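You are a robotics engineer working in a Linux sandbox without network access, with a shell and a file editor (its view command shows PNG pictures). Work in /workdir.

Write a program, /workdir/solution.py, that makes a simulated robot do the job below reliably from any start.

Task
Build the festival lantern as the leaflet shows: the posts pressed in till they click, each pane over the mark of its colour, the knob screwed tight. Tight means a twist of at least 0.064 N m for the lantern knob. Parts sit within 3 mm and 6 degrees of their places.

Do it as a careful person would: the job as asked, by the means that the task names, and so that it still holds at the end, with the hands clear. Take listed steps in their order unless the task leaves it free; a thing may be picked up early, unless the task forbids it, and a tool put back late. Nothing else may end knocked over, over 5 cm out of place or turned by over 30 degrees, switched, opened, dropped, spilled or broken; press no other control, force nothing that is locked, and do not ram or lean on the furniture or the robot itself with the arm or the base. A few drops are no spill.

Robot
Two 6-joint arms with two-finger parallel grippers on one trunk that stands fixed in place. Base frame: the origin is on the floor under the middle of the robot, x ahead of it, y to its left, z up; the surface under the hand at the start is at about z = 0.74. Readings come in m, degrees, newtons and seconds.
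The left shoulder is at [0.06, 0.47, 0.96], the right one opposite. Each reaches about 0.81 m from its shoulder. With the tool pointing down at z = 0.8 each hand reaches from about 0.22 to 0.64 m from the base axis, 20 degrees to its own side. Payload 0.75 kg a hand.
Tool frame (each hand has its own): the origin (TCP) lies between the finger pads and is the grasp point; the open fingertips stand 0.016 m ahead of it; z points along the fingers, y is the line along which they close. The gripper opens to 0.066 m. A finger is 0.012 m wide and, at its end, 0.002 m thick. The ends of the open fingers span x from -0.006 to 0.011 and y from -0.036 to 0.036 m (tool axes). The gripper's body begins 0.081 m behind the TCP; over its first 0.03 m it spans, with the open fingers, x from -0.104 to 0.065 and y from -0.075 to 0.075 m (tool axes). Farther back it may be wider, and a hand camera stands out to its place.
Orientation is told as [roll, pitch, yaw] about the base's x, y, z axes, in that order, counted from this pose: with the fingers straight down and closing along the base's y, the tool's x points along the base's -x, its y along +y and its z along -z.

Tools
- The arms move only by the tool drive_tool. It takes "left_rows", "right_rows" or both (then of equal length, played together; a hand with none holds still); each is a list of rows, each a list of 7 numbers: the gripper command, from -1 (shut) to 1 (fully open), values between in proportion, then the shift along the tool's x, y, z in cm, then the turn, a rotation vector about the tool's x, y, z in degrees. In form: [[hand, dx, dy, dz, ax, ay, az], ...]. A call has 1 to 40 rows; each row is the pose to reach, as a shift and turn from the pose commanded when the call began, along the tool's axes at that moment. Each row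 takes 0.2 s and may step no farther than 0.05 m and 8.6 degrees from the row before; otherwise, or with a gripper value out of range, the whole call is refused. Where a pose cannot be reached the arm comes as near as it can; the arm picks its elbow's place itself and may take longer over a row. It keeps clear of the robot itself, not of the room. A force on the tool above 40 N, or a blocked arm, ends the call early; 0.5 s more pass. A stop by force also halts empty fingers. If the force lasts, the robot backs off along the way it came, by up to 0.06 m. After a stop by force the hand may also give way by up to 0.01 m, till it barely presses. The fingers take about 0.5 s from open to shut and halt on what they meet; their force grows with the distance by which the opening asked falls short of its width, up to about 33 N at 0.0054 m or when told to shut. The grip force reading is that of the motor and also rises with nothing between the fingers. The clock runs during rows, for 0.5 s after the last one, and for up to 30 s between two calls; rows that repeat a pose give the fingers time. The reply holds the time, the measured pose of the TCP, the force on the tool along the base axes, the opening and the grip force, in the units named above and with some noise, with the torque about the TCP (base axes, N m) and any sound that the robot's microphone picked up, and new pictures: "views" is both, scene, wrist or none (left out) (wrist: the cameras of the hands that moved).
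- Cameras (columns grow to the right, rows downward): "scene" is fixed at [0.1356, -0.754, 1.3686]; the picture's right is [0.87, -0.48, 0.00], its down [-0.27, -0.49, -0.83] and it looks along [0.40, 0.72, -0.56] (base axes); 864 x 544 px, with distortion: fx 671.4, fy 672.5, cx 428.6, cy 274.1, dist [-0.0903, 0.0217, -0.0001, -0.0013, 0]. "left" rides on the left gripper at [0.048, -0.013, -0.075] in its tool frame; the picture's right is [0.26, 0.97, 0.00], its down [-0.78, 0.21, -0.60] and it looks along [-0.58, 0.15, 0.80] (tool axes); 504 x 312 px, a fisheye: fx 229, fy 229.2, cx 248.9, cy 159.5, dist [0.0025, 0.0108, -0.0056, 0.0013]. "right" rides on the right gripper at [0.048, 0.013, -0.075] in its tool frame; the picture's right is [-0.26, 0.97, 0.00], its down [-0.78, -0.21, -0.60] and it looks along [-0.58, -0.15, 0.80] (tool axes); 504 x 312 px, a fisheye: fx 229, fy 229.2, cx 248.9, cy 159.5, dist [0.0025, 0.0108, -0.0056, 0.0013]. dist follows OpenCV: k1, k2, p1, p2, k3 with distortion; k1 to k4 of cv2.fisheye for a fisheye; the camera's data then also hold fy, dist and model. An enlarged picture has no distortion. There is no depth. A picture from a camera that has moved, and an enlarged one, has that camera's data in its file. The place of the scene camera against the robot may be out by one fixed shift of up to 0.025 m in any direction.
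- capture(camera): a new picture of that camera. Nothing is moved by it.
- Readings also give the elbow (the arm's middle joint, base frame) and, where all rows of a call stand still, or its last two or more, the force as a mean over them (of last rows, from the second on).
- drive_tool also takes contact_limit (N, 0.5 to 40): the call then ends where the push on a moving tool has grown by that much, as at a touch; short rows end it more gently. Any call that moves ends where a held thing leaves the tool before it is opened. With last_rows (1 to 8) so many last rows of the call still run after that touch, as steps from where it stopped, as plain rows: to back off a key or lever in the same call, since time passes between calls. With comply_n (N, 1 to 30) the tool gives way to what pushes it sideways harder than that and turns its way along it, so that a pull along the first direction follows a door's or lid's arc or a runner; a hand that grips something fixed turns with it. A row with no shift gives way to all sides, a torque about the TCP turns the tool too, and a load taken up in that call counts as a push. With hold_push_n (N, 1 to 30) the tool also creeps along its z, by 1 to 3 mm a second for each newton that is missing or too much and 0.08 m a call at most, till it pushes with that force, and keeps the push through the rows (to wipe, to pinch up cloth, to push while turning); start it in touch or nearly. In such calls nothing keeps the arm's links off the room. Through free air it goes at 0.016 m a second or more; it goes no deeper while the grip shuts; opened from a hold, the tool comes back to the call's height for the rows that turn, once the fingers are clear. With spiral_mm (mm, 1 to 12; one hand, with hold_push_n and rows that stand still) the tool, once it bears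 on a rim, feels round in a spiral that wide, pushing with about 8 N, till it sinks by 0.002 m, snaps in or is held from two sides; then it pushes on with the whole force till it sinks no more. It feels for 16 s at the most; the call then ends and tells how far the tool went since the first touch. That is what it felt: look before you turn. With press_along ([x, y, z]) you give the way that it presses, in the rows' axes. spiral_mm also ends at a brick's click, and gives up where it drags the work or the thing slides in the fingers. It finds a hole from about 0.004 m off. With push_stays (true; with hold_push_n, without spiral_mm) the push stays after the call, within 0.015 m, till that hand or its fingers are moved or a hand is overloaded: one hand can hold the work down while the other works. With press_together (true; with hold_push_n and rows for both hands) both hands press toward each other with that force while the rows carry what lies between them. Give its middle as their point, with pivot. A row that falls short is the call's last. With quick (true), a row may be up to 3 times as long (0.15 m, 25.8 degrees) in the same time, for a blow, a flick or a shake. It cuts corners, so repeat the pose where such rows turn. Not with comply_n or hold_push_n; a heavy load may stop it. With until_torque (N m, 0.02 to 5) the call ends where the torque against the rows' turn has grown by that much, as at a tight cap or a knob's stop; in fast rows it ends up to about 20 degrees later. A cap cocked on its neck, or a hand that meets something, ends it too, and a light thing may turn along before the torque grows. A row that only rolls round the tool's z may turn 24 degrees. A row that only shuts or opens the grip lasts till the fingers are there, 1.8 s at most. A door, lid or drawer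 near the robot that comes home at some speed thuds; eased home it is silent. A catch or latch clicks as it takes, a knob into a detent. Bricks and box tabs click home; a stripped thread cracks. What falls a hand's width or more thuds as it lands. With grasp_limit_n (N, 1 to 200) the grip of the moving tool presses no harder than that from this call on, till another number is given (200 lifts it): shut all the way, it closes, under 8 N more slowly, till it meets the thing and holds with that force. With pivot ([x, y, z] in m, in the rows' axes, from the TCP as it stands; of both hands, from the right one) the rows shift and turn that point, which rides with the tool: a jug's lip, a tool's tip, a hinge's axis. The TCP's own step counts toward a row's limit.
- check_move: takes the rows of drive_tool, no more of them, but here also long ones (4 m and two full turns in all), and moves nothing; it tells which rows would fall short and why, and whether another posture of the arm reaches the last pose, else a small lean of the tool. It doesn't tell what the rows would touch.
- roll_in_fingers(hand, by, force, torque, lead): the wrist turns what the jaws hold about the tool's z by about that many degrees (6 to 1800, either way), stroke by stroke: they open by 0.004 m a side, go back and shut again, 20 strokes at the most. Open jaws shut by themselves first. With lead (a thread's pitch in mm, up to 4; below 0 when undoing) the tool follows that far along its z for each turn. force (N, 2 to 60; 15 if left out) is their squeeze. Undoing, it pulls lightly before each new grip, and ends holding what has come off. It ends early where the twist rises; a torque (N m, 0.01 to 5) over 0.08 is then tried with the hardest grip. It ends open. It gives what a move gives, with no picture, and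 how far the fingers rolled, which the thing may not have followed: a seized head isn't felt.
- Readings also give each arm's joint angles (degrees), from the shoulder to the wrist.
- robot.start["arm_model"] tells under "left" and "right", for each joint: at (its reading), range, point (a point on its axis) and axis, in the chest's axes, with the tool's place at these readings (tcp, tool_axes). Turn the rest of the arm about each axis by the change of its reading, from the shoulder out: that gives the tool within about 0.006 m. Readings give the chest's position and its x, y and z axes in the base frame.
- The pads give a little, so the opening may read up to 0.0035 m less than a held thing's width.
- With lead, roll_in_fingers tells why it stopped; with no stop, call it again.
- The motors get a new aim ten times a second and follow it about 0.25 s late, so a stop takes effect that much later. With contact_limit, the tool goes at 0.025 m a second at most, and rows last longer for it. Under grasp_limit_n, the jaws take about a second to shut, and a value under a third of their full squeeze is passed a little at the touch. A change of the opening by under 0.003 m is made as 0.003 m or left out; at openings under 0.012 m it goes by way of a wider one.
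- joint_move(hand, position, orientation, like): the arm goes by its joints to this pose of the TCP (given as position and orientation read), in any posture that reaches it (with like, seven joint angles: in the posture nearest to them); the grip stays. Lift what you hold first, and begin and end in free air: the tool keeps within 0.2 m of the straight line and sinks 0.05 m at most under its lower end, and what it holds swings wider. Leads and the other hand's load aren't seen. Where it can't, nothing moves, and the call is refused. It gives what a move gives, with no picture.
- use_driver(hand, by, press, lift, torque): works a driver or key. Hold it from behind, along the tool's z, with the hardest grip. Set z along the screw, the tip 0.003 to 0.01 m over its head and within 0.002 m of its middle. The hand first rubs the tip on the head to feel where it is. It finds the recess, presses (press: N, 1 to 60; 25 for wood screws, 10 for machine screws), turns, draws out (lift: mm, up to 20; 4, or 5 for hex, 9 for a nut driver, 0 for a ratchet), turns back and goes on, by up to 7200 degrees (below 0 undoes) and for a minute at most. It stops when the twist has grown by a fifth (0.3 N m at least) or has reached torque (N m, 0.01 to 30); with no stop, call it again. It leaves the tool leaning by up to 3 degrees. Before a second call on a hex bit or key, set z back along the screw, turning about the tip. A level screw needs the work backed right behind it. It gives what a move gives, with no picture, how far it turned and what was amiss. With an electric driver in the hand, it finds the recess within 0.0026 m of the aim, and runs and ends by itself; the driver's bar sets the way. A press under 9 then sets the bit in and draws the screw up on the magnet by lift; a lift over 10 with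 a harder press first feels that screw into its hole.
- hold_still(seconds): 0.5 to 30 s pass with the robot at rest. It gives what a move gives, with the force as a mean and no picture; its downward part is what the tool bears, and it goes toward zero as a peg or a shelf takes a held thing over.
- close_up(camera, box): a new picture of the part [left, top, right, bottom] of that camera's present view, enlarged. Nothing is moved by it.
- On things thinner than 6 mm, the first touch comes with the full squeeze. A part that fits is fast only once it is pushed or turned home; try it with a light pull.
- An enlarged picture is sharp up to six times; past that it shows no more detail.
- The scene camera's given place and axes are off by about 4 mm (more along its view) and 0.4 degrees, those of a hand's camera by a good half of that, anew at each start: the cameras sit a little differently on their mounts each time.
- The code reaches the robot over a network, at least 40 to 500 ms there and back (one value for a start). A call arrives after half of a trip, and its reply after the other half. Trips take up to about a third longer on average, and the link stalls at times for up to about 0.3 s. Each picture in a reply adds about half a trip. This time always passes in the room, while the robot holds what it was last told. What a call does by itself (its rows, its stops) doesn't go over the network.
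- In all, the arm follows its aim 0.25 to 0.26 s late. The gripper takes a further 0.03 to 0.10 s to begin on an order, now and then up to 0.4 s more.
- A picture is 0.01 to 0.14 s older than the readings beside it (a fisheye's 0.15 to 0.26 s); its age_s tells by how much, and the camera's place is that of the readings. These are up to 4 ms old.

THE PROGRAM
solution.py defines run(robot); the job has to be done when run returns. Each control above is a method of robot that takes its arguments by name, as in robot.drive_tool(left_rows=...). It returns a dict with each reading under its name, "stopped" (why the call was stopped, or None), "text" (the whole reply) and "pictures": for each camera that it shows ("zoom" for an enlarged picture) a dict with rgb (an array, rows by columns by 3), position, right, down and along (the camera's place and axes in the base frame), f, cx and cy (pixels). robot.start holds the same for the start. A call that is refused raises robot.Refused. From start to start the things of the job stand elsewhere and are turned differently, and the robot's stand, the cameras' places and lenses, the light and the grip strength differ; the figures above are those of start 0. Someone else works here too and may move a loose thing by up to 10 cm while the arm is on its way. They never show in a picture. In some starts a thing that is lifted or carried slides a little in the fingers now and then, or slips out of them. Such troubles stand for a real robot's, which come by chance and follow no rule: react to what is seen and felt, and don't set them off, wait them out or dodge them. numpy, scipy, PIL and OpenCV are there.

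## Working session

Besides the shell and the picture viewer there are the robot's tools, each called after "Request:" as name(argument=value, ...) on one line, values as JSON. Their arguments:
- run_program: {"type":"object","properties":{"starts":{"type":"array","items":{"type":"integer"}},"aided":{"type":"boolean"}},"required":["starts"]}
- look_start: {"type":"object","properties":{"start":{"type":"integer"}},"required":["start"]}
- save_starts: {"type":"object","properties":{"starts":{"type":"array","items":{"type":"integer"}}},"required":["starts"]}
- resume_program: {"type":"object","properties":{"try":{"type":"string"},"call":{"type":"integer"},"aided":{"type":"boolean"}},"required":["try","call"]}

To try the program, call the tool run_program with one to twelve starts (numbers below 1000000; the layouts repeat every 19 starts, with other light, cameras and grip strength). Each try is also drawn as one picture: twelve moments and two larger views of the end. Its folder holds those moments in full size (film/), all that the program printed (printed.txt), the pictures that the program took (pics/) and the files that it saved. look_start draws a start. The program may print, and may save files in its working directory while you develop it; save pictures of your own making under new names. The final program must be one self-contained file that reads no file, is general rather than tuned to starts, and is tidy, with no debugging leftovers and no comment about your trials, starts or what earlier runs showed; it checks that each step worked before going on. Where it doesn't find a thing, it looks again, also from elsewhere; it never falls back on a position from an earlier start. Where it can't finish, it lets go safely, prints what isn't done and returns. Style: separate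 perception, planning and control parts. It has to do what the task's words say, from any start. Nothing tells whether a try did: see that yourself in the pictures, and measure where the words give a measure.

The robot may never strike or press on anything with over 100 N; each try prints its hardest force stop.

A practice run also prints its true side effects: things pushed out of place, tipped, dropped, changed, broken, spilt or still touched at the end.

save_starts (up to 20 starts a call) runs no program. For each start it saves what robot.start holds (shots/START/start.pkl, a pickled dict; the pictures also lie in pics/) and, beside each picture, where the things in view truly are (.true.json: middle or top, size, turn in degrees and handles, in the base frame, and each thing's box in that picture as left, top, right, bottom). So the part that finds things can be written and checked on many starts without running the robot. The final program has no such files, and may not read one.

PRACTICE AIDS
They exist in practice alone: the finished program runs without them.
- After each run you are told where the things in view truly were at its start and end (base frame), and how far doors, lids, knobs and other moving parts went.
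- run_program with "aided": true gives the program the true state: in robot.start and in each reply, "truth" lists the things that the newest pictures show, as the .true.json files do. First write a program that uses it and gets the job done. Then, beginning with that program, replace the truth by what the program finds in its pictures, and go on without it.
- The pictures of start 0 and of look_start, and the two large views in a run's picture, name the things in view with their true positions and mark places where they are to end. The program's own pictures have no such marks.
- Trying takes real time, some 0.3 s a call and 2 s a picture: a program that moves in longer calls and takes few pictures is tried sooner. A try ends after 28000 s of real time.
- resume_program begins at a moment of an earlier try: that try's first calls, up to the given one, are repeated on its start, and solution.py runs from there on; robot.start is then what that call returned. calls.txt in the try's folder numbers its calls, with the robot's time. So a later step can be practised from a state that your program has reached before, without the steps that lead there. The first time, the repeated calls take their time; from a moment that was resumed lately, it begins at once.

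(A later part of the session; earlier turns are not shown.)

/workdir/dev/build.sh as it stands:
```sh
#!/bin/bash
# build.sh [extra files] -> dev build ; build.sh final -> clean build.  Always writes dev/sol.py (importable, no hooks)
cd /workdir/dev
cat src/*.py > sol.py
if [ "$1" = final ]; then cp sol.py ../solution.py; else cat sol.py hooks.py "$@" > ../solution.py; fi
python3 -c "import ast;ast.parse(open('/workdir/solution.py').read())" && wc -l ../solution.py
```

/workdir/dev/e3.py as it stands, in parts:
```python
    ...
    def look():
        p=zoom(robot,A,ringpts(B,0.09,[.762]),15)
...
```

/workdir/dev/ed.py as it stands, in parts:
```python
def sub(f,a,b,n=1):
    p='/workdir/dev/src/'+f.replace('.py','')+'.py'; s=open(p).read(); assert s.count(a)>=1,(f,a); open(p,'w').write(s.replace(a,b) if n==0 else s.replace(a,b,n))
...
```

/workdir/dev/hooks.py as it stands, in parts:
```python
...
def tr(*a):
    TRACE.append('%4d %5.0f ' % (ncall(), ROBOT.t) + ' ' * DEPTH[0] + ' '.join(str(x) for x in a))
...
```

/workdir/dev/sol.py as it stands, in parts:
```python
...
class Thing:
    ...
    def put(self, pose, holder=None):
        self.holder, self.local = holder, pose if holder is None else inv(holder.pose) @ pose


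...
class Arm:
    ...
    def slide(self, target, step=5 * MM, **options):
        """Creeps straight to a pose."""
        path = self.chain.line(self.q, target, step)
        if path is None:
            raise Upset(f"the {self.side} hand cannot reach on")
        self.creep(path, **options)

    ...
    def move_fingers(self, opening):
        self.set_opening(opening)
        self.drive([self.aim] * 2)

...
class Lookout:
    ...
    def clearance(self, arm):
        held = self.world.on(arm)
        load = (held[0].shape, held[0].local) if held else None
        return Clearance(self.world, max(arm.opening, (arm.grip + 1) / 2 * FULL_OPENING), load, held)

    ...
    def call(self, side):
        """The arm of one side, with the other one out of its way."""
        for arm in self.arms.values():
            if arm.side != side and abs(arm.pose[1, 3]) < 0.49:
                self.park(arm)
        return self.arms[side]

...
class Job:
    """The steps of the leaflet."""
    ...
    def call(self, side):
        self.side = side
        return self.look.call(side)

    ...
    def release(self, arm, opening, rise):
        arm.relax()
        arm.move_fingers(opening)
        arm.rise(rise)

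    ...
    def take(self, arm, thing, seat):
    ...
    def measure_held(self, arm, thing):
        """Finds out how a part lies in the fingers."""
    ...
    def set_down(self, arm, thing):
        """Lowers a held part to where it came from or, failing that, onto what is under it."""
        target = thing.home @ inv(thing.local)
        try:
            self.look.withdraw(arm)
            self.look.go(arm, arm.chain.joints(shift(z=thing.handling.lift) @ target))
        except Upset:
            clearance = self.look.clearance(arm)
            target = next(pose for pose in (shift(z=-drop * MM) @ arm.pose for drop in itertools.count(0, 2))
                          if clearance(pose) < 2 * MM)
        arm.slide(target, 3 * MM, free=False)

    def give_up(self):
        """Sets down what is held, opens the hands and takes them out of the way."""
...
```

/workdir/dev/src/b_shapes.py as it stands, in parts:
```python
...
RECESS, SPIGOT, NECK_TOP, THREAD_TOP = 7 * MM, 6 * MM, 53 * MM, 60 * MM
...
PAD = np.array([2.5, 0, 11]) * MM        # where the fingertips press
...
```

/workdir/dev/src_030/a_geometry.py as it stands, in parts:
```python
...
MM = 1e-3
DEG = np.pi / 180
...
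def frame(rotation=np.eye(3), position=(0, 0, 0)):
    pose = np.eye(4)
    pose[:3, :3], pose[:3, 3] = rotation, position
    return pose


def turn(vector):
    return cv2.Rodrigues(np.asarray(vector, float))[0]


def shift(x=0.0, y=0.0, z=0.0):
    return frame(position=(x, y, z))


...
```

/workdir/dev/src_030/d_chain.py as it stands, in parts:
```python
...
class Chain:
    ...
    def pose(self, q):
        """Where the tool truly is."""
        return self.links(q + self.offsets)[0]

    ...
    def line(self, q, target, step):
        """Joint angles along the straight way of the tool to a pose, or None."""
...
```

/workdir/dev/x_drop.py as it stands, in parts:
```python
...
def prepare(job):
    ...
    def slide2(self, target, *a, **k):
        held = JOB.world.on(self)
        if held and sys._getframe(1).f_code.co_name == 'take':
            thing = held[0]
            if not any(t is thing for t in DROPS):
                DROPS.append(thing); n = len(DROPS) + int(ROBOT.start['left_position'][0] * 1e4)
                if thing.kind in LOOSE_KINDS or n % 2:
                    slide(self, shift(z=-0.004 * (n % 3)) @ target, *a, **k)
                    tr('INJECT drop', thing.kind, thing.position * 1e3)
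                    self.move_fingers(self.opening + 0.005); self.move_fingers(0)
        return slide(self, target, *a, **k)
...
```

```bash
cd /workdir && cat dev/src/f_arm.py dev/src/g_look.py
```

```text
# ======================================================================================
# Control
# ======================================================================================

STIFFNESS = np.array([250.0, 320.0, 180.0, 60.0, 135.0, 60.0])     # N m for each radian
PLAY = np.array([0.12, 0.7, 0.4, 0.25, 0.3, 0.2]) * DEG            # how far friction lets a joint trail
WAIST, SHOULDER, ELBOW, WRIST, ROLL = 0, 1, 2, 4, 5
ROLL_END = 165 * DEG


class Arm:
    """Drives one arm in joint space, making up for the sag and the friction of its joints."""

    def __init__(self, robot, side):
        self.robot, self.side = robot, side
        self.chain = Chain(robot.start, side)
        self.lens = Lens(robot.start["pictures"][side])
        sag = np.array([0.0, 1.1, 0.45, 0.0, 0.0, 0.0]) * DEG
        self.lag = np.array([sag - PLAY, sag + PLAY])     # angle less command, when turning up and down
        self.wrist_lag = -0.15 * DEG                      # the same after the wrist has taken a run-up
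        self.roll_sense = np.sign(self.chain.axes[ROLL] @ self.chain.tool[:3, 2])
        self.grip, self.clicks = 1.0, 0
        self.absorb(robot.start)
        self.cast_off()

    def absorb(self, reply):
        """Takes over the readings of a reply."""
        def reading(name):
            return np.array(reply[f"{self.side}_{name}"], float)

        rotation = Rotation.from_euler("xyz", reading("orientation"), degrees=True).as_matrix() @ FINGERS_DOWN
        self.measured = frame(rotation, reading("position"))
        self.q = self.chain.sharpen(reading("joint angles")[JOINTS] * DEG, self.measured, 0.03 * DEG)
        self.opening = float(reading("gripper_width"))
        self.clicks += any(sound in str(reply.get("heard")) for sound in ("snap", "click"))
        self.reply = reply

    @property
    def pose(self):
        return self.chain.pose(self.q)

    def anchor(self):
        """Makes a short joint move, after which the commanded pose is known exactly."""
        like = self.reply[f"{self.side}_joint angles"]
        for step in [(0, 0, 0.015), (0, 0, 0), (0.02, 0, 0), (0, 0, -0.01), (0.02, 0, -0.01)]:
            target = shift(*step) @ self.measured
            angles = Rotation.from_matrix(target[:3, :3] @ FINGERS_DOWN).as_euler("xyz", degrees=True)
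            try:
                self.absorb(self.robot.joint_move(hand=self.side, position=target[:3, 3].tolist(),
                                                  orientation=angles.tolist(), like=like))
            except self.robot.Refused:
                continue
            aim = self.chain.read_joints(target, self.q)
            if aim is not None:
                self.aim, self.anchored = aim, True
                return
        self.cast_off()

    def cast_off(self):
        """Guesses the commands, at the start and after a stop."""
        self.aim, self.anchored = self.q - self.lag.mean(0), False

    def play(self, rows, aim, **options):
        """Sends rows that end at these commanded joint angles. Returns why the arm was stopped, or None."""
        reply = self.robot.drive_tool(**{f"{self.side}_rows": [[self.grip, *map(float, row)] for row in rows]}, **options)
        self.absorb(reply)
        self.aim = aim
        stopped = reply["stopped"] or next((text for name, text in reply.items() if "out of reach" in name), None)
        if stopped:
            self.cast_off()
        return stopped

    def drive(self, aims):
        """Goes through commanded joint angles, one row for each or more."""
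        steps, last = [], self.aim
        for aim in aims:
            move = gap(self.chain.read_pose(last), self.chain.read_pose(aim))
            count = int(np.ceil(max(norm(move[:3]) / 0.045, norm(move[3:]) / (7.8 * DEG), 1)))
            steps += [last + (aim - last) * (i + 1) / count for i in range(count)]
            last = aim
        while steps:
            origin = inv(self.chain.read_pose(self.aim))
            moves = (untwist(origin @ self.chain.read_pose(aim)) for aim in steps[:40])
            rows = [np.r_[move[:3] * 100, move[3:] / DEG]
                    for move in itertools.takewhile(lambda move: norm(move[3:]) < 165 * DEG, moves)]
            stopped = self.play(rows, steps[len(rows) - 1])
            if stopped:
                raise Upset(stopped)
            steps = steps[len(rows):]

    def roll(self, angle, step, **options):
        """Turns the last joint alone to an angle. Returns why the arm was stopped, or None."""
        turns = np.linspace(0, angle - self.aim[ROLL], int(abs(angle - self.aim[ROLL]) / step) + 2)[1:]
        rows = [(0, 0, 0, 0, 0, self.roll_sense * part / DEG) for part in turns]
        return self.play(rows, np.r_[self.aim[:ROLL], angle], **options)

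    def travel(self, path):
        """Goes briskly along a path of joint angles, to within a few millimetres."""
        self.drive([q - self.lag.mean(0) for q in path])

    def creep(self, path, free=True):
        """Goes slowly along a path, each command leading its joint by the lag that was last seen.

        free tells that nothing is touched on the way, so that the lag can be learnt from it.
        """
        aims, aim, turned, sense = [], self.aim, self.q, np.zeros(6)
        for q in path:
            moving = np.abs(q - turned) > 0.03 * DEG
            sense, turned = np.where(moving, np.sign(q - turned), sense), np.where(moving, q, turned)
            aim = np.select([sense > 0, sense < 0], q - self.lag, aim)
            aims.append(aim)
        self.drive(aims + aims[-1:])
        if free and self.anchored:
            miss = np.clip(self.q - path[-1], -0.5 * DEG, 0.5 * DEG)
            self.lag += miss * np.array([sense > 0, sense < 0]) * np.where(miss * sense < 0, 0.8, 0.5)

    def slide(self, target, step=5 * MM, **options):
        """Creeps straight to a pose."""
        path = self.chain.line(self.q, target, step)
        if path is None:
            raise Upset(f"the {self.side} hand cannot reach on")
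        self.creep(path, **options)

    def rise(self, height, step=8 * MM, **options):
        """Goes straight up or, where that is out of reach, up and back toward the shoulder."""
        inward = unit((self.chain.shoulder - self.pose[:3, 3]) * [1, 1, 0])
        targets = [frame(position=(UP + inward * back) * height) @ self.pose for back in (0, 0.15, 0.3, 0.5, 0.8)]
        self.slide(next((one for one in targets if self.chain.line(self.q, one, step)), targets[0]), step, **options)

    def drag(self, poses):
        """Draws a load through these poses as far as they can be reached, and makes up for what the arm trails."""
        path = [self.q]
        for pose in poses:
            q = self.chain.joints(pose, path[-1])
            if q is None:
                break
            path.append(q)
        self.creep(path, free=False)
        self.drive([self.aim + (path[-1] - self.q) * share for share in (0.3, 0.6, 0.9, 0.9)])

    def eased_aim(self):
        """Commands at which the joints rest in the middle of their play."""
        return self.aim + np.clip(self.q - self.lag.mean(0) - self.aim, -PLAY, PLAY)

    def steps_to(self, tip, goal):
        """The turns of waist, shoulder and wrist that bring the tip, a point of the tool, to a goal."""
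        joints, q = [WAIST, SHOULDER, WRIST], self.q.copy()
        for _ in range(2):
            point = apply(self.chain.pose(q), tip)
            q[joints] += np.linalg.solve(self.chain.jacobian(q, point)[:3, joints], goal - point)
        return q - self.q

    def settle(self, tip, goal, tolerance=0.6 * MM, tries=10):
        """Sets waist and wrist so that the shoulder alone would take the tip to the goal. Returns the miss.

        The other joints rest, since they move in jerks. The wrist does so too, unless it takes a run-up.
        """
        aim = self.eased_aim()
        for attempt in range(tries + 1):
            steps = self.steps_to(tip, goal)
            misses = np.abs(steps) * norm(self.chain.jacobian(self.q, apply(self.pose, tip))[:2], axis=0)
            miss = np.hypot(misses[WAIST], misses[WRIST])
            if miss < tolerance * (1 + 0.08 * attempt) or attempt == tries:
                return miss
            wanted, aims = self.q + steps, []
            waist, wrist = misses[[WAIST, WRIST]] > 0.6 * tolerance
            sense = int(steps[WAIST] < 0)
            if waist:
                aim[WAIST] = wanted[WAIST] - self.lag[sense, WAIST]
            if wrist:
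                aim[WRIST] = wanted[WRIST] - self.wrist_lag
                aims = [aim - 0.9 * DEG * (np.arange(6) == WRIST)] * 2
            self.drive(aims + [aim.copy()])
            error = np.clip(self.q - wanted, -0.3 * DEG, 0.3 * DEG)
            self.lag[sense, WAIST] += 0.45 * error[WAIST] * waist
            self.wrist_lag += 0.35 * error[WRIST] * wrist

    def sink(self, tip, goal):
        """Takes the tip to the goal's height by the shoulder alone."""
        step = self.steps_to(tip, goal)[SHOULDER]
        aim = self.eased_aim()
        first, last = aim[SHOULDER], self.q[SHOULDER] + step - self.lag[int(step < 0), SHOULDER]
        self.drive([np.where(np.arange(6) == SHOULDER, angle, aim) for angle in [*np.linspace(first, last, 6), last]])

    def dip(self, target, tip, step=2 * MM, **options):
        """Creeps a short way to a pose with the elbow at rest, since the elbow moves in jerks."""
        start, path = apply(self.pose, tip), [self.q]
        way = apply(target, tip) - start
        count = int(norm(way) / step) + 1
        for left in np.arange(count - 1, -1, -1) / count:
            path.append(self.chain.nudge(path[-1], shift(z=-way[2] * left) @ target, tip, [ELBOW]))
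        self.creep(path[1:], **options)

    def bear_down(self, tip, force, start):
        """Adds to the commands at the start what makes the tip push straight down with a force."""
        aim = start - self.chain.jacobian(self.q, apply(self.pose, tip))[2] * force / STIFFNESS
        self.drive([self.aim + (aim - self.aim) * share for share in (0.25, 0.5, 0.75, 1, 1)])

    def press(self, tip, force):
        self.bear_down(tip, force, self.eased_aim())
        self.relax()

    def screw(self, force, torque, step):
        """Bears down and rolls on as far as the wrist can. Tells whether the twist reached the torque."""
        self.bear_down(np.zeros(3), force, self.eased_aim())
        stopped = self.roll(min(ROLL_END, self.aim[ROLL] + 39 * step), step, until_torque=torque)
        if stopped and "torque" not in stopped:
            raise Upset(stopped)
        self.relax()
        return bool(stopped)

    def relax(self):
        aim = self.q - self.lag.mean(0)
        self.drive([(self.aim + aim) / 2, aim])

    def set_opening(self, opening):
        self.grip = float(np.clip(2 * opening / FULL_OPENING - 1, -1, 1))

    def move_fingers(self, opening):
        self.set_opening(opening)
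        self.drive([self.aim] * 2)

    def grips(self, width):
        """Whether the fingers are shut on something of about this width."""
        return self.grip < -0.99 and max(width - 3.5 * MM, 0.25 * width) < self.opening < width + 1.3 * MM

    def fingers(self, pose=None, opening=None):
        """The two fingers as shapes with their poses."""
        pose = self.pose if pose is None else pose
        half = (self.opening if opening is None else opening) / 2
        return [(FINGERS[0], pose @ shift(y=half)), (FINGERS[1], pose @ shift(y=-half))]

    def as_picture(self, data):
        self.q = self.chain.sharpen(self.q, camera_pose(data) @ inv(self.chain.given_mount), 0.005 * DEG)
        picture = Picture(data, self.pose @ self.chain.mount, self.fingers())
        picture.chain, picture.q = self.chain, self.q
        return picture

    def capture(self):
        return self.as_picture(self.robot.capture(camera=self.side)["pictures"][self.side])

    def close_up(self, points, border=4):
        """An enlarged picture of the part of the view in which these points lie."""
        pixels = self.lens.project(apply(inv(self.pose @ self.chain.mount), points))
        low = np.clip(pixels.min(0) - border, 0, self.lens.size - 30)
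        high = np.clip(pixels.max(0) + border, low + 30, self.lens.size)
        reply = self.robot.close_up(camera=self.side, box=[int(v) for v in (*low, *high)])
        return self.as_picture(reply["pictures"]["zoom"])



# ======================================================================================
# Looking
# ======================================================================================

# The places on the table at which each hand looks when it searches.
SEARCH_PLACES = {"right": [(0.33, -0.27), (0.52, -0.2), (0.5, -0.48), (0.38, -0.05), (0.3, -0.55)],
                 "left": [(0.42, 0.22), (0.38, 0.05), (0.45, 0.4)]}
# For each kind of thing: the height of its frame over its ground, and the least score and share that count as seen.
SIGNS = {"base": (22 * MM, 0.25, 0.56), "rack": (0, 0.3, 0.55), "tray": (0, 0.25, 0.4), "candle": (0, 0.3, 0.65),
         "ring": (8 * MM, 0.4, 0.5), "dome": (0, 0.5, 0.5), "knob": (0, 0.45, 0.5), "post": (PEG, 0.5, 0.5),
         "pane": (0, 0.5, 0.76)}


def loose_spread(kind, shifts, turn=3.0, tilt=1.0):
    """The uncertainty of a thing that stands somewhere; the turn of a round one does not matter."""
    return spread_of(shifts, (tilt, tilt, 0.05 if kind in ROUND_KINDS else turn))


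class Lookout:
    """Moves the hand cameras about, and keeps the world up to date by what they see."""

    def __init__(self, arms, world):
        self.arms, self.world = arms, world
        self.sightings, self.placing = [], 0
        self.table_pictures = []

    def clearance(self, arm):
        held = self.world.on(arm)
        load = (held[0].shape, held[0].local) if held else None
        return Clearance(self.world, max(arm.opening, (arm.grip + 1) / 2 * FULL_OPENING), load, held)

    def withdraw(self, arm, least=0.0):
        """Lifts a hand straight up till it is clear of everything, or as far as it can."""
        clearance, target = self.clearance(arm), None
        for height in np.arange(0.01, 0.17, 0.01):
            if arm.chain.line(arm.q, shift(z=height) @ arm.pose, 0.02) is None:
                break
            target = shift(z=height) @ arm.pose
            if height >= least and clearance(target) > 0.015:
                break
        if target is not None:
            arm.slide(target, 8 * MM, free=False)

    def go(self, arm, q):
        """Takes a hand, with what it holds, to a posture by a free way."""
        if not arm.anchored:
            arm.anchor()
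        path = None if q is None else plan_route(arm.chain, self.clearance(arm), arm.q, q)
        if path is None:
            raise Upset(f"the {arm.side} hand finds no free way")
        arm.travel(path)

    def view(self, arm, target, distance, roll=0, tilt=0):
        """Takes a hand to where it sees a point. Tells whether it can."""
        if not self.world.on(arm):
            arm.set_opening(FULL_OPENING)
        q = free_view(arm.chain, self.clearance(arm), target, distance, roll * DEG, tilt * DEG)
        if q is not None:
            self.go(arm, q)
        return q is not None

    def park(self, arm):
        side = 1 if arm.side == "left" else -1
        self.go(arm, arm.chain.joints(frame(tool_rotation(side * 10 * DEG), (0.36, side * 0.52, 1.04))))

    def call(self, side):
        """The arm of one side, with the other one out of its way."""
        for arm in self.arms.values():
            if arm.side != side and abs(arm.pose[1, 3]) < 0.49:
                self.park(arm)
        return self.arms[side]

    def close_up(self, arm, thing, border=8):
        return arm.close_up(apply(thing.pose, self.world.group(thing).corners), border)

    def fit(self, picture, thing, spread, slides=()):
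        others = self.world.scenery([thing, *self.world.landmarks(thing)])
        return fit_slid(picture, self.world.group(thing), thing.pose, spread, others, slides)

    def measure(self, arm, thing, spread, picture=None, slides=()):
        """Places a thing exactly by a close-up. Tells whether it was there."""
        fit = self.fit(picture or self.close_up(arm, thing), thing, spread, slides)
        seen = fit.share > SIGNS[thing.kind][2] - 0.01 * len(self.world.on(thing, "pane")) and fit.count > 8
        if seen:
            thing.put(fit.pose, thing.holder)
        return seen

    def recognise(self, arm, view, thing, tries=3):
        """Looks for a thing in a wide picture, and makes sure of it by a close-up. Tells whether it was found."""
        height, least_score, least_share = SIGNS[thing.kind]
        before, parts, fits = thing.pose, self.world.on(thing), []
        tilt = 0.3 if thing.kind in ("base", "rack") else 1 if thing.home is None else 2.5
        for score, pose in view.spot(pattern_with(thing.kind, height, parts), tries):
            thing.put(self.world.on_tray(pose, height) if thing.kind in LOOSE_KINDS else shift(z=height) @ pose)
            if thing.kind == "base" and len(parts) < 8 and abs(wrap(yaw_of(pose) - yaw_of(before))) > np.pi / 2:
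                thing.put(thing.pose @ upright((0, 0, 0), np.pi))
            if score > least_score and view.picture.shows(apply(thing.pose, thing.shape.corners)).mean() > 0.6:
                fits.append((score, self.fit(view.picture, thing, loose_spread(thing.kind, (3, 3, 2), tilt=tilt))))
        for _, fit in sorted(fits, key=lambda found: -found[0] - found[1].share)[:2]:
            thing.put(fit.pose)
            if fit.share > 0.7 * least_share and self.measure(arm, thing, loose_spread(thing.kind, 2, 1.5, 1.5 * tilt)):
                return True
        thing.put(before)
        return False

    def recognise_toppled(self, arm, view, thing):
        """Like recognise, for a part that may stand or lie."""
        _, least_score, least_share = SIGNS[thing.kind]
        others, room = self.world.scenery([thing]), lathe([(0.035, 0), (0.035, 0.05)], 8)
        for score, pose in view.spot(PATTERNS[thing.kind], 2):
            place = self.world.on_tray(pose, 0)
            if score < 0.6 * least_score or view.picture.shows(apply(place, room)).mean() < 0.7:
                continue
            picture = arm.close_up(apply(place, room))
            fits = [fit_pose([picture], thing.shape, place @ rest, spread_of((4, 4, 1.5), (2, 2, 6), inv(rest)), others, 2)
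                    for rest in resting_poses(thing.kind)]
            best = max(fits, key=lambda fit: fit.share + 0.03 * (fit is fits[0]))
            if best.share > least_share + 0.08 and best.count > 20:
                thing.put(best.pose)
                return True
        return False

    def search(self, arm, things, near=(), toppled=False):
        """Looks from one place after the other till all these things are found."""
        missing, recognise = list(things), self.recognise_toppled if toppled else self.recognise
        for roll, distance in ((0, 0.4), (50, 0.33), (-50, 0.33), (0, 0.27)):
            for place in [*near, *SEARCH_PLACES[arm.side]]:
                if not self.view(arm, np.array([*place[:2], TABLE]), distance, roll):
                    continue
                self.table_pictures.append(arm.capture())
                view = TopView(self.table_pictures[-1], others=[(ROBOT_PLATE, np.eye(4))])
                missing = [thing for thing in missing if not recognise(arm, view, thing)]
                if not missing:
                    return
        raise Trouble("cannot find the " + " and the ".join(thing.kind for thing in missing))

    def spot_base(self, picture, base):
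        """Finds the base in a picture whose own pose is only roughly known."""
        score, pose = TopView(picture, others=[(ROBOT_PLATE, np.eye(4))]).spot(PATTERNS["base"], 1)[0]
        pose = shift(z=BASE_HEIGHT) @ pose
        if abs(wrap(yaw_of(pose) - yaw_of(base.pose))) > np.pi / 2:
            pose = pose @ upright((0, 0, 0), np.pi)
        fit = fit_pose([picture], BASE, pose, spread_of((3, 3, 10), 3), [(ROBOT_PLATE, np.eye(4))])
        found = score > 0.45 and fit.share > 0.6
        if found:
            base.put(fit.pose)
        return found

    def find_base(self, arm, base):
        if self.spot_base(arm.capture(), base):
            return
        for place in [(0.38, -0.05), (0.38, -0.2), (0.42, 0.05), *SEARCH_PLACES[arm.side]]:
            if self.view(arm, np.array([*place, TABLE]), 0.36, 0, 10) and self.spot_base(arm.capture(), base):
                return
        raise Trouble("cannot find the base")

    def count_sightings(self, arm):
        return sum(sighting[0] == arm.side for sighting in self.sightings)

    def calibrate(self, arm, base):
        """Sights the base from several sides, to learn where the arm and its camera truly are."""
        chains = {side: one.chain for side, one in self.arms.items()}
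        arm.set_opening(FULL_OPENING)
        for q in calibration_postures(arm.chain, Clearance(self.world, FULL_OPENING), base.pose, 5):
            self.go(arm, q)
            self.table_pictures.append(arm.capture())
            before, spotted = base.pose, self.spot_base(self.table_pictures[-1], base)
            if norm((base.position - before[:3, 3])[:2]) > (45 if self.count_sightings(arm) < 2 else 22) * MM:
                before, self.placing = base.pose, self.placing + 1
            picture = self.close_up(arm, base)
            fit = self.fit(picture, base, spread_of(2, 1) if spotted else spread_of(4, 1.5))
            base.put(before)
            if fit.share > SIGNS["base"][2]:
                self.sightings.append((arm.side, picture.q, inv(picture.pose) @ fit.pose, self.placing))
                base.put(calibrate(chains, self.sightings)[self.placing])

    def find_rack(self, arm, rack, near=()):
        """Finds the rack, and makes sure that its row is not taken for one that begins some places earlier or later."""
        self.search(arm, [rack], near)
        for _ in range(4):
            self.view(arm, apply(rack.pose, RACK_MIDDLE), 0.36)
            picture, pose, fits = self.close_up(arm, rack, 40), rack.pose, []
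            for places in (0, -1, 1):
                rack.put(pose @ shift(x=places * RACK_PITCH))
                fits.append(self.fit(picture, rack, loose_spread("rack", 2, 1, 0.5)))
            best = max(fits, key=lambda fit: fit.share)
            rack.put(best.pose)
            if best is fits[0]:
                return

    def find_in_rack(self, arm, rack, part):
        """Looks from several sides for a part that has stayed in its place in the rack, or has fallen back there."""
        self.find_rack(arm, rack, [apply(rack.pose, RACK_MIDDLE)])
        for roll, size in ((0, 1.5), (40, 3), (-40, 3)):
            part.put(rack.pose @ part.slot, rack)
            spread = loose_spread(part.kind, size, 2 * size, size)
            if self.view(arm, part.position + UP * 0.08, 0.22, roll, 10) and self.measure(arm, part, spread):
                return
        part.put(NOWHERE)
        raise Trouble(f"cannot find the {part.kind}")

    def read_colours(self, arm, rack):
        """Tells the panes in the rack by their colours, two of each."""
        panes = self.world.on(rack, "pane")
        for roll in (None, 0, 40, -40):
            if roll is not None and not self.view(arm, panes[2].position + UP * 0.08, 0.3, roll, 15):
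                continue
            picture = arm.close_up(np.vstack([apply(pane.pose, PANE.corners) for pane in panes]))
            for pane in panes:
                pane.colour = pane_colour(picture, pane.pose, self.world.scenery([pane])) or pane.colour
            if sorted(str(pane.colour) for pane in panes) == sorted(MARK_COLOURS):
                return
        raise Trouble("cannot tell the colours of the panes")

    def free_table(self, base):
        """The grid over the table and the room at each of its cells, by the pictures taken so far."""
        for picture in self.table_pictures:
            picture.pose = picture.chain.pose(picture.q) @ picture.chain.mount
        views = [TopView(picture, others=[(ROBOT_PLATE, np.eye(4))]) for picture in self.table_pictures]
        return views[0].grid, free_table(views, base.position - UP * BASE_HEIGHT)
```

```bash
cd /workdir && cat dev/hooks.py dev/resume.sh dev/tr.sh; ls runs | tail -20; ls dev
```

```text
# ---------------------------------------------------------------- development hooks
import pickle, time, traceback, sys, types, io, base64, zlib
np.set_printoptions(suppress=True, precision=1, linewidth=200)
LOG = []; PICS = []; MOVES = []; NOTES = []; FITS = []; CKPT = {}; TRACE = []; DEPTH = [0]; CALL0 = [0]; EVENTS = []
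def ncall(): return CALL0[0] + len(LOG) - 1
def tr(*a):
    TRACE.append('%4d %5.0f ' % (ncall(), ROBOT.t) + ' ' * DEPTH[0] + ' '.join(str(x) for x in a))
def mmdeg(g): return np.r_[g[:3] * 1e3, g[3:] / DEG]
def _strip(r):
    r = dict(r); r['pictures'] = {c: {k: v for k, v in p.items() if k != 'rgb'} for c, p in r.get('pictures', {}).items()}; return r
class Rec:
    def __init__(s, robot):
        s.r = robot; s.start = robot.start; s.Refused = robot.Refused; s.real = {}; s.t = robot.start.get('t', 0); s.truth = robot.start.get('truth')
        LOG.append(('start', {}, _strip(robot.start)))
    def __getattr__(s, name):
        f = getattr(s.r, name)
        def g(**k):
            t0 = time.time()
            try: r = f(**k)
            except s.Refused as e:
                tr('REFUSED', name, e); raise
            s.real[name] = s.real.get(name, 0) + time.time() - t0
            LOG.append((name, k, _strip(r))); s.t = r.get('t', s.t); s.truth = r.get('truth', s.truth)
            odd = {a: b for a, b in r.items() if not a.startswith(('left_', 'right_', 'chest', 'text', 'truth', 'pictures', 'arm_model', 'mean force')) and a != 't' and 'allow a turn' not in a and b is not None and name not in ('capture', 'close_up')}
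            if odd: tr('!', name, str(odd.get('stopped') or '')[:200], str({a: b for a, b in odd.items() if 'stopped' not in a})[:200])
            return r
        return g
_as_picture = Arm.as_picture
def _as_picture2(self, data):
    p = _as_picture(self, data); p.index = len(PICS); p.call = ncall(); p.tool = self.pose
    PICS.append(dict(side=self.side, pose=p.pose, tool=p.tool, q=p.q, opening=self.opening, call=ncall(), f=data['f'], cx=data['cx'], cy=data['cy'], position=np.array(data['position'])))
    return p
Arm.as_picture = _as_picture2
_creep = Arm.creep
def _creep2(self, path, *a, **k):
    q0 = self.q.copy(); lag = self.lag.copy(); aim0 = self.aim.copy(); r = _creep(self, path, *a, **k)
    MOVES.append(dict(side=self.side, q0=q0, aim0=aim0, path=np.array(path), q=self.q.copy(), aim=self.aim.copy(), lag=lag, stopped=r, call=ncall(), k=k, a=a))
    tr('creep', len(path), 'miss', mmdeg(gap(self.chain.pose(path[-1]), self.pose)), 'F', np.array(self.reply[self.side + '_force']), 'op %.1f' % (self.opening * 1e3))
    return r
Arm.creep = _creep2
_fit_pose, _fit_slid, INNER = fit_pose, fit_slid, [0]
def fit_slid(picture, shape, expected, covariance, others, slides):
    INNER[0] = 1; f = _fit_slid(picture, shape, expected, covariance, others, slides); INNER[0] = 0
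    return _note_fit(f, [picture], shape, expected, covariance, others)
def fit_pose(pictures, shape, expected, covariance, others=(), keep=3):
    f = _fit_pose(pictures, shape, expected, covariance, others, keep)
    return f if INNER[0] else _note_fit(f, pictures, shape, expected, covariance, others)
def _note_fit(f, pictures, shape, expected, covariance, others):
    names = {id(v): k for k, v in SHAPES.items()}
    members = [(names.get(id(s)), T) for s, T in getattr(shape, 'members', [(shape, np.eye(4))])]
    FITS.append(dict(index=[p.index for p in pictures], call=pictures[0].call, members=members, expected=expected, cov=covariance, others=[(names.get(id(s)), T) for s, T in others], pose=f.pose, share=f.share, count=f.count))
    tr('fit#%d' % (len(FITS) - 1), members[0][0], 'pic', pictures[0].call, 'share %.2f n %.0f' % (f.share, f.count), mmdeg(gap(expected, f.pose)), 'at', f.pose[:3, 3] * 1e3)
    return f
def _show(x):
    if isinstance(x, Thing): return x.kind
    if isinstance(x, Arm): return x.side
    if isinstance(x, (str, bool, np.bool_)): return str(x)
    if isinstance(x, float): return '%.4f' % x
    return ''
def _wrap(cls, name, after=None):
    f = getattr(cls, name, None)
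    if f is None: return
    def g(self, *a, **k):
        if after is None: tr('>', name, *[s for s in map(_show, a) if s])
        DEPTH[0] += 1; n = len(LOG)
        try: r = f(self, *a, **k)
        except Trouble as e:
            if not getattr(e, 'told', 0): e.told = 1; tr('RAISE', type(e).__name__, e); EVENTS.append('%d:%s' % (ncall(), e))
            raise
        finally: DEPTH[0] -= 1
        if after: tr(name, after(self, r, len(LOG) - n, *a))
        elif _show(r): tr('<', name, _show(r))
        return r
    setattr(cls, name, g)
for _n in [n for n, v in vars(Job).items() if callable(v) and not n.startswith('_') and n not in ('height', 'emptiest', 'work', 'find_lantern', 'measure_held', 'release', 'call', 'count_clicks', 'turn_to_face', 'arrange_lantern')]: _wrap(Job, _n)
for _n in ('search', 'calibrate', 'read_colours', 'park', 'recognise'): _wrap(Lookout, _n)
_wrap(Arm, 'settle', lambda s, r, n, *a: 'miss %.2f calls %d wl %.2f q %s' % (r * 1e3, n, s.wrist_lag / DEG, (s.q / DEG).round()))
_wrap(Arm, 'sink', lambda s, r, n, tip, goal: '%s F %s' % ((apply(s.pose, tip) - goal) * 1e3, np.array(s.reply[s.side + '_force'])))
_wrap(Arm, 'press', lambda s, r, n, *a: 'clicks %s calls %d' % (s.clicks, n))
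_wrap(Arm, 'bear_down', lambda s, r, n, *a: '%.0f at %s F %s op %.1f' % (a[1], s.pose[:3, 3] * 1e3, np.array(s.reply[s.side + '_force']), s.opening * 1e3))
_wrap(Arm, 'move_fingers', lambda s, r, n, *a: 'op %.1f f %.0f' % (s.opening * 1e3, s.reply[s.side + '_grasp_force']))
_wrap(Arm, 'screw', lambda s, r, n, *a: '%s force %.1f q %.0f z %.1f' % (r, a[0], s.q[5] / DEG, s.pose[2, 3] * 1e3))
_wrap(Job, 'height', lambda s, r, n, *a: '%.1f' % (r * 1e3))
_wrap(Lookout, 'go', lambda s, r, n, arm, q: '%s %s' % (arm.pose[:3, 3] * 1e3, (q / DEG).round()))
class _P(pickle.Pickler):
    def persistent_id(self, o):
        if isinstance(o, Rec): return 'robot'
        if isinstance(o, Shape): return 'shape ' + next(k for k, v in SHAPES.items() if v is o)
        if isinstance(o, Picture): return 'none'
        if isinstance(o, type) and o.__module__ == Job.__module__: return 'class ' + o.__name__
class _U(pickle.Unpickler):
    def persistent_load(self, s):
        w = s.split(); return ROBOT if s == 'robot' else None if s == 'none' else SHAPES[w[1]] if w[0] == 'shape' else globals()[w[1]]
def checkpoint(job, name):
    for a in job.arms.values(): a.reply = _strip(a.reply)
    b = io.BytesIO(); _P(b).dump(job); CKPT[ncall()] = b.getvalue(); tr('CKPT', name)
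class _Steps(list):
    def pop(self, i):
        r = list.pop(self, i); JOB.steps = list(self); checkpoint(JOB, r[0]); JOB.steps = self; return r
_init = Job.__init__
def _init2(self, robot):
    globals()['JOB'] = self
    if 'RESUME' in globals() and robot.start['t'] > 1:
        one = min(RESUME, key=lambda r: abs(r[2] - robot.start['t']))
        CALL0[0] = one[0]; old = _U(io.BytesIO(zlib.decompress(base64.b64decode(one[1])))).load(); self.__dict__.update(old.__dict__)
        self.look.table_pictures = []
    else: _init(self, robot)
    if 'prepare' in globals(): prepare(self)
    self.steps = _Steps(self.steps)
Job.__init__ = _init2
_work = Job.work
def _work2(self):
    try: _work(self)
    except Exception: tr(traceback.format_exc()); raise
Job.work = _work2
_run = run
def run(robot):
    robot = Rec(robot); t0 = time.time(); globals()['ROBOT'] = robot
    try:
        (globals().get('experiment') or _run)(robot)
    except Exception:
        print(traceback.format_exc()[-130:]); tr(traceback.format_exc())
    finally:
        if 'JOB' in globals(): NOTES.append(('cal', {s: (a.chain.offsets, a.chain.mount) for s, a in JOB.arms.items()})); print('left to do', len(JOB.steps), EVENTS[:8])
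        pickle.dump(dict(log=LOG, pics=PICS, moves=MOVES, notes=NOTES, fits=FITS, ckpt=CKPT), open('log.pkl', 'wb')); open('trace.txt', 'w').write('\n'.join(TRACE) + '\n')
        print('real %.0f s' % (time.time() - t0), 'pics', len(PICS), 'cpu %.0f' % time.process_time())
#!/bin/bash
# resume.sh RUN:CALL,RUN:CALL [extra files] : dev build that resumes from checkpoints
cd /workdir/dev; python3 - "$1" <<'P'
import pickle,sys,zlib,base64
out=[]
for a in sys.argv[1].split(','):
    run,c=a.split(':'); c=int(c); d=pickle.load(open('/workdir/runs/%s/log.pkl'%run,'rb'))
    t=[float(l.split()[1]) for l in open('/workdir/runs/%s/trace.txt'%run) if 'CKPT' in l and int(l.split()[0])==c][0]
    out.append((c,base64.b64encode(zlib.compress(d['ckpt'][c])),t))
open('/workdir/tmp/resume.py','w').write('\nRESUME = %r\n'%out)
P
shift; ./build.sh /workdir/tmp/resume.py "$@"
#!/bin/bash
# tr.sh RUN FROM TO : part of a trace
awk -v a=${2:-0} -v b=${3:-99999} '$1+0>=a && $1+0<=b && $1 ~ /^[0-9]+$/' /workdir/runs/$1/trace.txt | grep -v "allow a turn" | sed -E 's/^ *([0-9]+) +[0-9]+ +/\1 /; s/ +/ /g; s/\[ /[/g; s/\. / /g; s/\.\]/]/g' | cut -c1-${W:-200}
027_start135
027_start136
027_start138
027_start140
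028_start141
028_start142
029_start143
029_start144
030_start145
030_start146
030_start147
030_start148
030_start149
030_start150
030_start151
030_start152
030_start153
030_start154
030_start155
030_start156
an1.py
an2.py
an3.py
an4.py
an5.py
an6.py
base_exp.py
build.sh
ck.py
e1.py
e2.py
e3.py
ed.py
fits.py
geo1.py
hooks.py
kin.py
lib.py
m1.py
m10.py
m11.py
m12.py
m13.py
m14.py
m15.py
m16.py
m17.py
m18.py
m19.py
m2.py
m20.py
m21.py
m22.py
m23.py
m24.py
m25.py
m26.py
m27.py
m28.py
m29.py
m3.py
m30.py
m31.py
m32.py
m33.py
m34.py
m35.py
m36.py
m37.py
m38.py
m39.py
m4.py
m40.py
m41.py
m42.py
m5.py
m6.py
m7.py
m8.py
m9.py
mont.py
plot.py
q_base.py
resume.sh
sol.py
src
src_027
src_030
src_fallen
t_base.py
t_cal.py
t_fing.py
t_free.py
t_spot.py
tr.sh
x1.py
x2.py
x3.py
x4.py
x_common.py
x_drop.py
x_knob.py
x_old.py
x_play.py
```

```bash
cd /workdir/dev && cat ed.py && python3 - <<'P'
from ed import *
sub('h_job', '''        arm.slide(target, 3 * MM, free=False)

    def give_up''', '''        height = max(arm.pose[2, 3] - target[2, 3], 0)
        for left in np.linspace(height, 0, int(height / (8 * MM)) + 2)[1:]:
            arm.slide(shift(z=left) @ target, 3 * MM, free=False)
            if arm.pose[2, 3] - target[2, 3] > left + 3 * MM:
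                return

    def give_up''')
P
sed -i "s/== 'take'/== 'pick_up'/" x_drop.py
cat > x_topple.py <<'P'

STATE = dict(n=0, dropped=False)
def _trial(self, thing, seat):
    if thing is not self.part: self.part, self.seat = thing, seat
    arm = self.call('right')
    if thing.holder is not arm: self.take(arm, thing, self.seat)
    self.measure_held(arm, thing)
    if not STATE['dropped']:
        STATE['dropped'] = True; STATE['n'] += 1
        rng = np.random.default_rng(STATE['n'] + int(ROBOT.start['left_position'][0] * 1e4))
        cl = self.look.clearance(arm)
        for ang in (rng.uniform(35, 50) * rng.choice([-1, 1]), 40, -40, 30, -30, 20, -20, 0):
            t = shift(z=0.006) @ arm.pose @ shift(*PAD) @ frame(turn(np.array([0, ang * DEG, 0]))) @ shift(*-PAD)
            if arm.chain.line(arm.q, t, 0.005) is not None and cl(t) > 0.004: break
        arm.slide(t, free=False)
        tr('INJECT drop', thing.kind, ang, thing.position * 1e3)
        arm.move_fingers(arm.opening + 0.008); arm.move_fingers(0)
        self.measure_held(arm, thing)
    STATE['dropped'] = False
def x_knob(self): _trial(self, self.knob, shift(z=0.169))
def x_knob_down(self):
    arm = self.call('right'); self.set_down(arm, self.knob); self.knob.put(self.knob.pose); self.release(arm, 0.044, 0.04); self.part = None
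def x_candle(self): _trial(self, self.candle, shift(z=-RECESS))
Job.x_knob, Job.x_knob_down, Job.x_candle = x_knob, x_knob_down, x_candle
def prepare(job):
    job.steps = job.steps[:2] + [('k', 'x_knob')] * 4 + [('d', 'x_knob_down')] + [('c', 'x_candle')] * 2 + [job.steps[2], job.steps[-1]]
P
./build.sh x_topple.py; grep -n "def turn\|def frame\|def line" -A6 src/a_geometry.py src/d_chain.py | head -50
```

```text
def sub(f,a,b,n=1):
    p='/workdir/dev/src/'+f.replace('.py','')+'.py'; s=open(p).read(); assert s.count(a)>=1,(f,a); open(p,'w').write(s.replace(a,b) if n==0 else s.replace(a,b,n))
def cut(f,a,b,new):
    """replace from a up to (not including) b"""
    p='/workdir/dev/src/'+f.replace('.py','')+'.py'; s=open(p).read(); i=s.index(a); j=s.index(b,i+1) if b else len(s); open(p,'w').write(s[:i]+new+s[j:])
2443 ../solution.py
src/a_geometry.py:36:def frame(rotation=np.eye(3), position=(0, 0, 0)):
src/a_geometry.py-37-    pose = np.eye(4)
src/a_geometry.py-38-    pose[:3, :3], pose[:3, 3] = rotation, position
src/a_geometry.py-39-    return pose
src/a_geometry.py-40-
src/a_geometry.py-41-
src/a_geometry.py:42:def turn(vector):
src/a_geometry.py-43-    return cv2.Rodrigues(np.asarray(vector, float))[0]
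src/a_geometry.py-44-
src/a_geometry.py-45-
src/a_geometry.py-46-def shift(x=0.0, y=0.0, z=0.0):
src/a_geometry.py-47-    return frame(position=(x, y, z))
src/a_geometry.py-48-
--
src/d_chain.py:118:    def line(self, q, target, step):
src/d_chain.py-119-        """Joint angles along the straight way of the tool to a pose, or None."""
src/d_chain.py-120-        start = self.pose(q)
src/d_chain.py-121-        move = gap(start, target)
src/d_chain.py-122-        count = int(np.ceil(max(norm(move[:3]) / step, norm(move[3:]) / (5 * DEG), 1)))
src/d_chain.py-123-        path = []
src/d_chain.py-124-        for share in np.arange(1, count + 1) / count:
```

Request:
run_program(starts=[156,157,158,159], aided=true)

```text
start 156: the program ran to its end; ended at 233 s after 150 calls; force stops 0; side effects: none; picture: runs/031_start156/film.png
truly, at the start (base frame, m): lantern base middle [0.314, 0.054, 0.751], turned -107.0 degrees; electric candle middle [0.535, -0.259, 0.769], turned 61.0 degrees; pink lantern pane middle [0.364, 0.379, 0.796], turned -94.0 degrees; orange lantern pane middle [0.226, 0.39, 0.796], turned -94.0 degrees; teal lantern pane middle [0.41, 0.376, 0.796], turned -94.0 degrees; pink lantern pane middle [0.456, 0.372, 0.796], turned -94.0 degrees; orange lantern pane middle [0.318, 0.383, 0.796], turned -94.0 degrees; teal lantern pane middle [0.272, 0.386, 0.796], turned -94.0 degrees; lantern crown ring middle [0.262, -0.24, 0.757], turned -90.0 degrees; lantern dome middle [0.398, -0.24, 0.776], turned -90.0 degrees; lantern post middle [0.217, 0.27, 0.81], turned -94.0 degrees; lantern post middle [0.263, 0.266, 0.81], turned -94.0 degrees; lantern post middle [0.309, 0.263, 0.81], turned -94.0 degrees; lantern post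 middle [0.355, 0.259, 0.81], turned -94.0 degrees; lantern post middle [0.401, 0.256, 0.81], turned -94.0 degrees; lantern post middle [0.447, 0.252, 0.81], turned -94.0 degrees
truly, at the end (base frame, m): lantern base middle [0.297, 0.003, 0.751], turned -149.0 degrees; electric candle middle [0.535, -0.259, 0.769], turned 61.0 degrees; pink lantern pane middle [0.364, 0.379, 0.796], turned -94.0 degrees; orange lantern pane middle [0.226, 0.39, 0.796], turned -94.0 degrees; teal lantern pane middle [0.41, 0.376, 0.796], turned -94.0 degrees; pink lantern pane middle [0.456, 0.372, 0.796], turned -94.0 degrees; orange lantern pane middle [0.318, 0.383, 0.796], turned -94.0 degrees; teal lantern pane middle [0.272, 0.386, 0.796], turned -94.0 degrees; lantern crown ring middle [0.262, -0.24, 0.757], turned -90.0 degrees; lantern dome middle [0.398, -0.24, 0.776], turned -90.0 degrees; lantern post middle [0.217, 0.27, 0.81], turned -94.0 degrees; lantern post middle [0.263, 0.266, 0.81], turned -94.0 degrees; lantern post middle [0.309, 0.263, 0.81], turned -94.0 degrees; lantern post middle [0.355, 0.259, 0.81], turned -94.0 degrees; lantern post middle [0.401, 0.256, 0.81], turned -94.0 degrees; lantern post middle [0.447, 0.252, 0.81], turned -94.0 degrees
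Stopped at k: the knob is not where it was.
Not done: k, k, k, k, d, c, c, the candle, clearing the hands
left to do 9 ['96:the knob is not where it was', '108:the knob is not where it was', '120:the knob is not where it was', '132:the knob is not where it was', '144:the knob is not where it was']
real 237 s pics 73 cpu 36

start 157: the program ran to its end; ended at 239 s after 118 calls; force stops 0; side effects: none; picture: runs/031_start157/film.png
truly, at the start (base frame, m): lantern base middle [0.35, -0.199, 0.751], turned -19.0 degrees; electric candle middle [0.64, -0.401, 0.769], turned -81.0 degrees; pink lantern pane middle [0.405, 0.183, 0.796], turned -88.0 degrees; orange lantern pane middle [0.267, 0.178, 0.796], turned -88.0 degrees; teal lantern pane middle [0.451, 0.185, 0.796], turned -88.0 degrees; pink lantern pane middle [0.497, 0.186, 0.796], turned -88.0 degrees; orange lantern pane middle [0.359, 0.181, 0.796], turned -88.0 degrees; teal lantern pane middle [0.313, 0.18, 0.796], turned -88.0 degrees; lantern crown ring middle [0.312, -0.44, 0.757], turned -90.0 degrees; lantern dome middle [0.448, -0.44, 0.776], turned -90.0 degrees; lantern post middle [0.271, 0.058, 0.81], turned -88.0 degrees; lantern post middle [0.317, 0.06, 0.81], turned -88.0 degrees; lantern post middle [0.363, 0.061, 0.81], turned -88.0 degrees; lantern post middle [0.409, 0.063, 0.81], turned -88.0 degrees; lantern post middle [0.455, 0.065, 0.81], turned -88.0 degrees; lantern post middle [0.501, 0.066, 0.81], turned -88.0 degrees
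truly, at the end (base frame, m): lantern base middle [0.3, -0.078, 0.751], turned 50.0 degrees; electric candle middle [0.64, -0.401, 0.769], turned -81.0 degrees; pink lantern pane middle [0.405, 0.183, 0.796], turned -88.0 degrees; orange lantern pane middle [0.267, 0.178, 0.796], turned -88.0 degrees; teal lantern pane middle [0.451, 0.185, 0.796], turned -88.0 degrees; pink lantern pane middle [0.497, 0.186, 0.796], turned -88.0 degrees; orange lantern pane middle [0.359, 0.181, 0.796], turned -88.0 degrees; teal lantern pane middle [0.313, 0.18, 0.796], turned -88.0 degrees; lantern crown ring middle [0.312, -0.44, 0.757], turned -90.0 degrees; lantern dome middle [0.448, -0.44, 0.776], turned -90.0 degrees; lantern post middle [0.271, 0.058, 0.81], turned -88.0 degrees; lantern post middle [0.317, 0.06, 0.81], turned -88.0 degrees; lantern post middle [0.363, 0.061, 0.81], turned -88.0 degrees; lantern post middle [0.409, 0.063, 0.81], turned -88.0 degrees; lantern post middle [0.455, 0.065, 0.81], turned -88.0 degrees; lantern post middle [0.501, 0.066, 0.81], turned -88.0 degrees
Stopped at k: the knob is not where it was.
Not done: k, k, k, k, d, c, c, the candle, clearing the hands
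left to do 9 ['88:the knob is not where it was', '94:the knob is not where it was', '100:the knob is not where it was', '106:the knob is not where it was', '112:the knob is not where it was']
real 219 s pics 53 cpu 26

start 158: the program ran to its end; ended at 206 s after 115 calls; force stops 0; side effects: none; picture: runs/031_start158/film.png
truly, at the start (base frame, m): lantern base middle [0.387, -0.153, 0.751], turned 13.0 degrees; electric candle middle [0.604, -0.514, 0.769], turned -167.0 degrees; pink lantern pane middle [0.4, 0.188, 0.796], turned -85.0 degrees; orange lantern pane middle [0.263, 0.175, 0.796], turned -85.0 degrees; teal lantern pane middle [0.446, 0.193, 0.796], turned -85.0 degrees; pink lantern pane middle [0.492, 0.197, 0.796], turned -85.0 degrees; orange lantern pane middle [0.354, 0.184, 0.796], turned -85.0 degrees; teal lantern pane middle [0.309, 0.18, 0.796], turned -85.0 degrees; lantern crown ring middle [0.312, -0.44, 0.757], turned -90.0 degrees; lantern dome middle [0.448, -0.44, 0.776], turned -90.0 degrees; lantern post middle [0.274, 0.056, 0.81], turned -85.0 degrees; lantern post middle [0.32, 0.06, 0.81], turned -85.0 degrees; lantern post middle [0.366, 0.064, 0.81], turned -85.0 degrees; lantern post middle [0.411, 0.069, 0.81], turned -85.0 degrees; lantern post middle [0.457, 0.073, 0.81], turned -85.0 degrees; lantern post middle [0.503, 0.077, 0.81], turned -85.0 degrees
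truly, at the end (base frame, m): lantern base middle [0.291, -0.08, 0.751], turned 54.0 degrees; electric candle middle [0.604, -0.514, 0.769], turned -167.0 degrees; pink lantern pane middle [0.4, 0.188, 0.796], turned -85.0 degrees; orange lantern pane middle [0.263, 0.175, 0.796], turned -85.0 degrees; teal lantern pane middle [0.446, 0.193, 0.796], turned -85.0 degrees; pink lantern pane middle [0.492, 0.197, 0.796], turned -85.0 degrees; orange lantern pane middle [0.354, 0.184, 0.796], turned -85.0 degrees; teal lantern pane middle [0.309, 0.18, 0.796], turned -85.0 degrees; lantern crown ring middle [0.312, -0.44, 0.757], turned -90.0 degrees; lantern dome middle [0.448, -0.44, 0.776], turned -90.0 degrees; lantern post middle [0.274, 0.056, 0.81], turned -85.0 degrees; lantern post middle [0.32, 0.06, 0.81], turned -85.0 degrees; lantern post middle [0.366, 0.064, 0.81], turned -85.0 degrees; lantern post middle [0.411, 0.069, 0.81], turned -85.0 degrees; lantern post middle [0.457, 0.073, 0.81], turned -85.0 degrees; lantern post middle [0.503, 0.077, 0.81], turned -85.0 degrees
Stopped at k: the knob is not where it was.
Not done: k, k, k, k, d, c, c, the candle, clearing the hands
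left to do 9 ['85:the knob is not where it was', '91:the knob is not where it was', '97:the knob is not where it was', '103:the knob is not where it was', '109:the knob is not where it was']
real 196 s pics 53 cpu 26

start 159: the program ran to its end; ended at 198 s after 116 calls; force stops 0; side effects: none; picture: runs/031_start159/film.png
truly, at the start (base frame, m): lantern base middle [0.289, -0.085, 0.751], turned -21.0 degrees; electric candle middle [0.54, -0.349, 0.769], turned -47.0 degrees; pink lantern pane middle [0.363, 0.277, 0.796], turned -92.0 degrees; orange lantern pane middle [0.225, 0.282, 0.796], turned -92.0 degrees; teal lantern pane middle [0.409, 0.275, 0.796], turned -92.0 degrees; pink lantern pane middle [0.455, 0.273, 0.796], turned -92.0 degrees; orange lantern pane middle [0.317, 0.278, 0.796], turned -92.0 degrees; teal lantern pane middle [0.271, 0.28, 0.796], turned -92.0 degrees; lantern crown ring middle [0.262, -0.34, 0.757], turned -90.0 degrees; lantern dome middle [0.398, -0.34, 0.776], turned -90.0 degrees; lantern post middle [0.22, 0.162, 0.81], turned -92.0 degrees; lantern post middle [0.266, 0.16, 0.81], turned -92.0 degrees; lantern post middle [0.312, 0.158, 0.81], turned -92.0 degrees; lantern post middle [0.358, 0.157, 0.81], turned -92.0 degrees; lantern post middle [0.404, 0.155, 0.81], turned -92.0 degrees; lantern post middle [0.45, 0.153, 0.81], turned -92.0 degrees
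truly, at the end (base frame, m): lantern base middle [0.29, -0.033, 0.751], turned 22.0 degrees; electric candle middle [0.54, -0.349, 0.769], turned -47.0 degrees; pink lantern pane middle [0.363, 0.277, 0.796], turned -92.0 degrees; orange lantern pane middle [0.225, 0.282, 0.796], turned -92.0 degrees; teal lantern pane middle [0.409, 0.275, 0.796], turned -92.0 degrees; pink lantern pane middle [0.455, 0.273, 0.796], turned -92.0 degrees; orange lantern pane middle [0.317, 0.278, 0.796], turned -92.0 degrees; teal lantern pane middle [0.271, 0.28, 0.796], turned -92.0 degrees; lantern crown ring middle [0.262, -0.34, 0.757], turned -90.0 degrees; lantern dome middle [0.398, -0.34, 0.776], turned -90.0 degrees; lantern post middle [0.22, 0.162, 0.81], turned -92.0 degrees; lantern post middle [0.266, 0.16, 0.81], turned -92.0 degrees; lantern post middle [0.312, 0.158, 0.81], turned -92.0 degrees; lantern post middle [0.358, 0.157, 0.81], turned -92.0 degrees; lantern post middle [0.404, 0.155, 0.81], turned -92.0 degrees; lantern post middle [0.45, 0.153, 0.81], turned -92.0 degrees
Stopped at k: the knob is not where it was.
Not done: k, k, k, k, d, c, c, the candle, clearing the hands
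left to do 9 ['86:the knob is not where it was', '92:the knob is not where it was', '98:the knob is not where it was', '104:the knob is not where it was', '110:the knob is not where it was']
real 207 s pics 51 cpu 25
```

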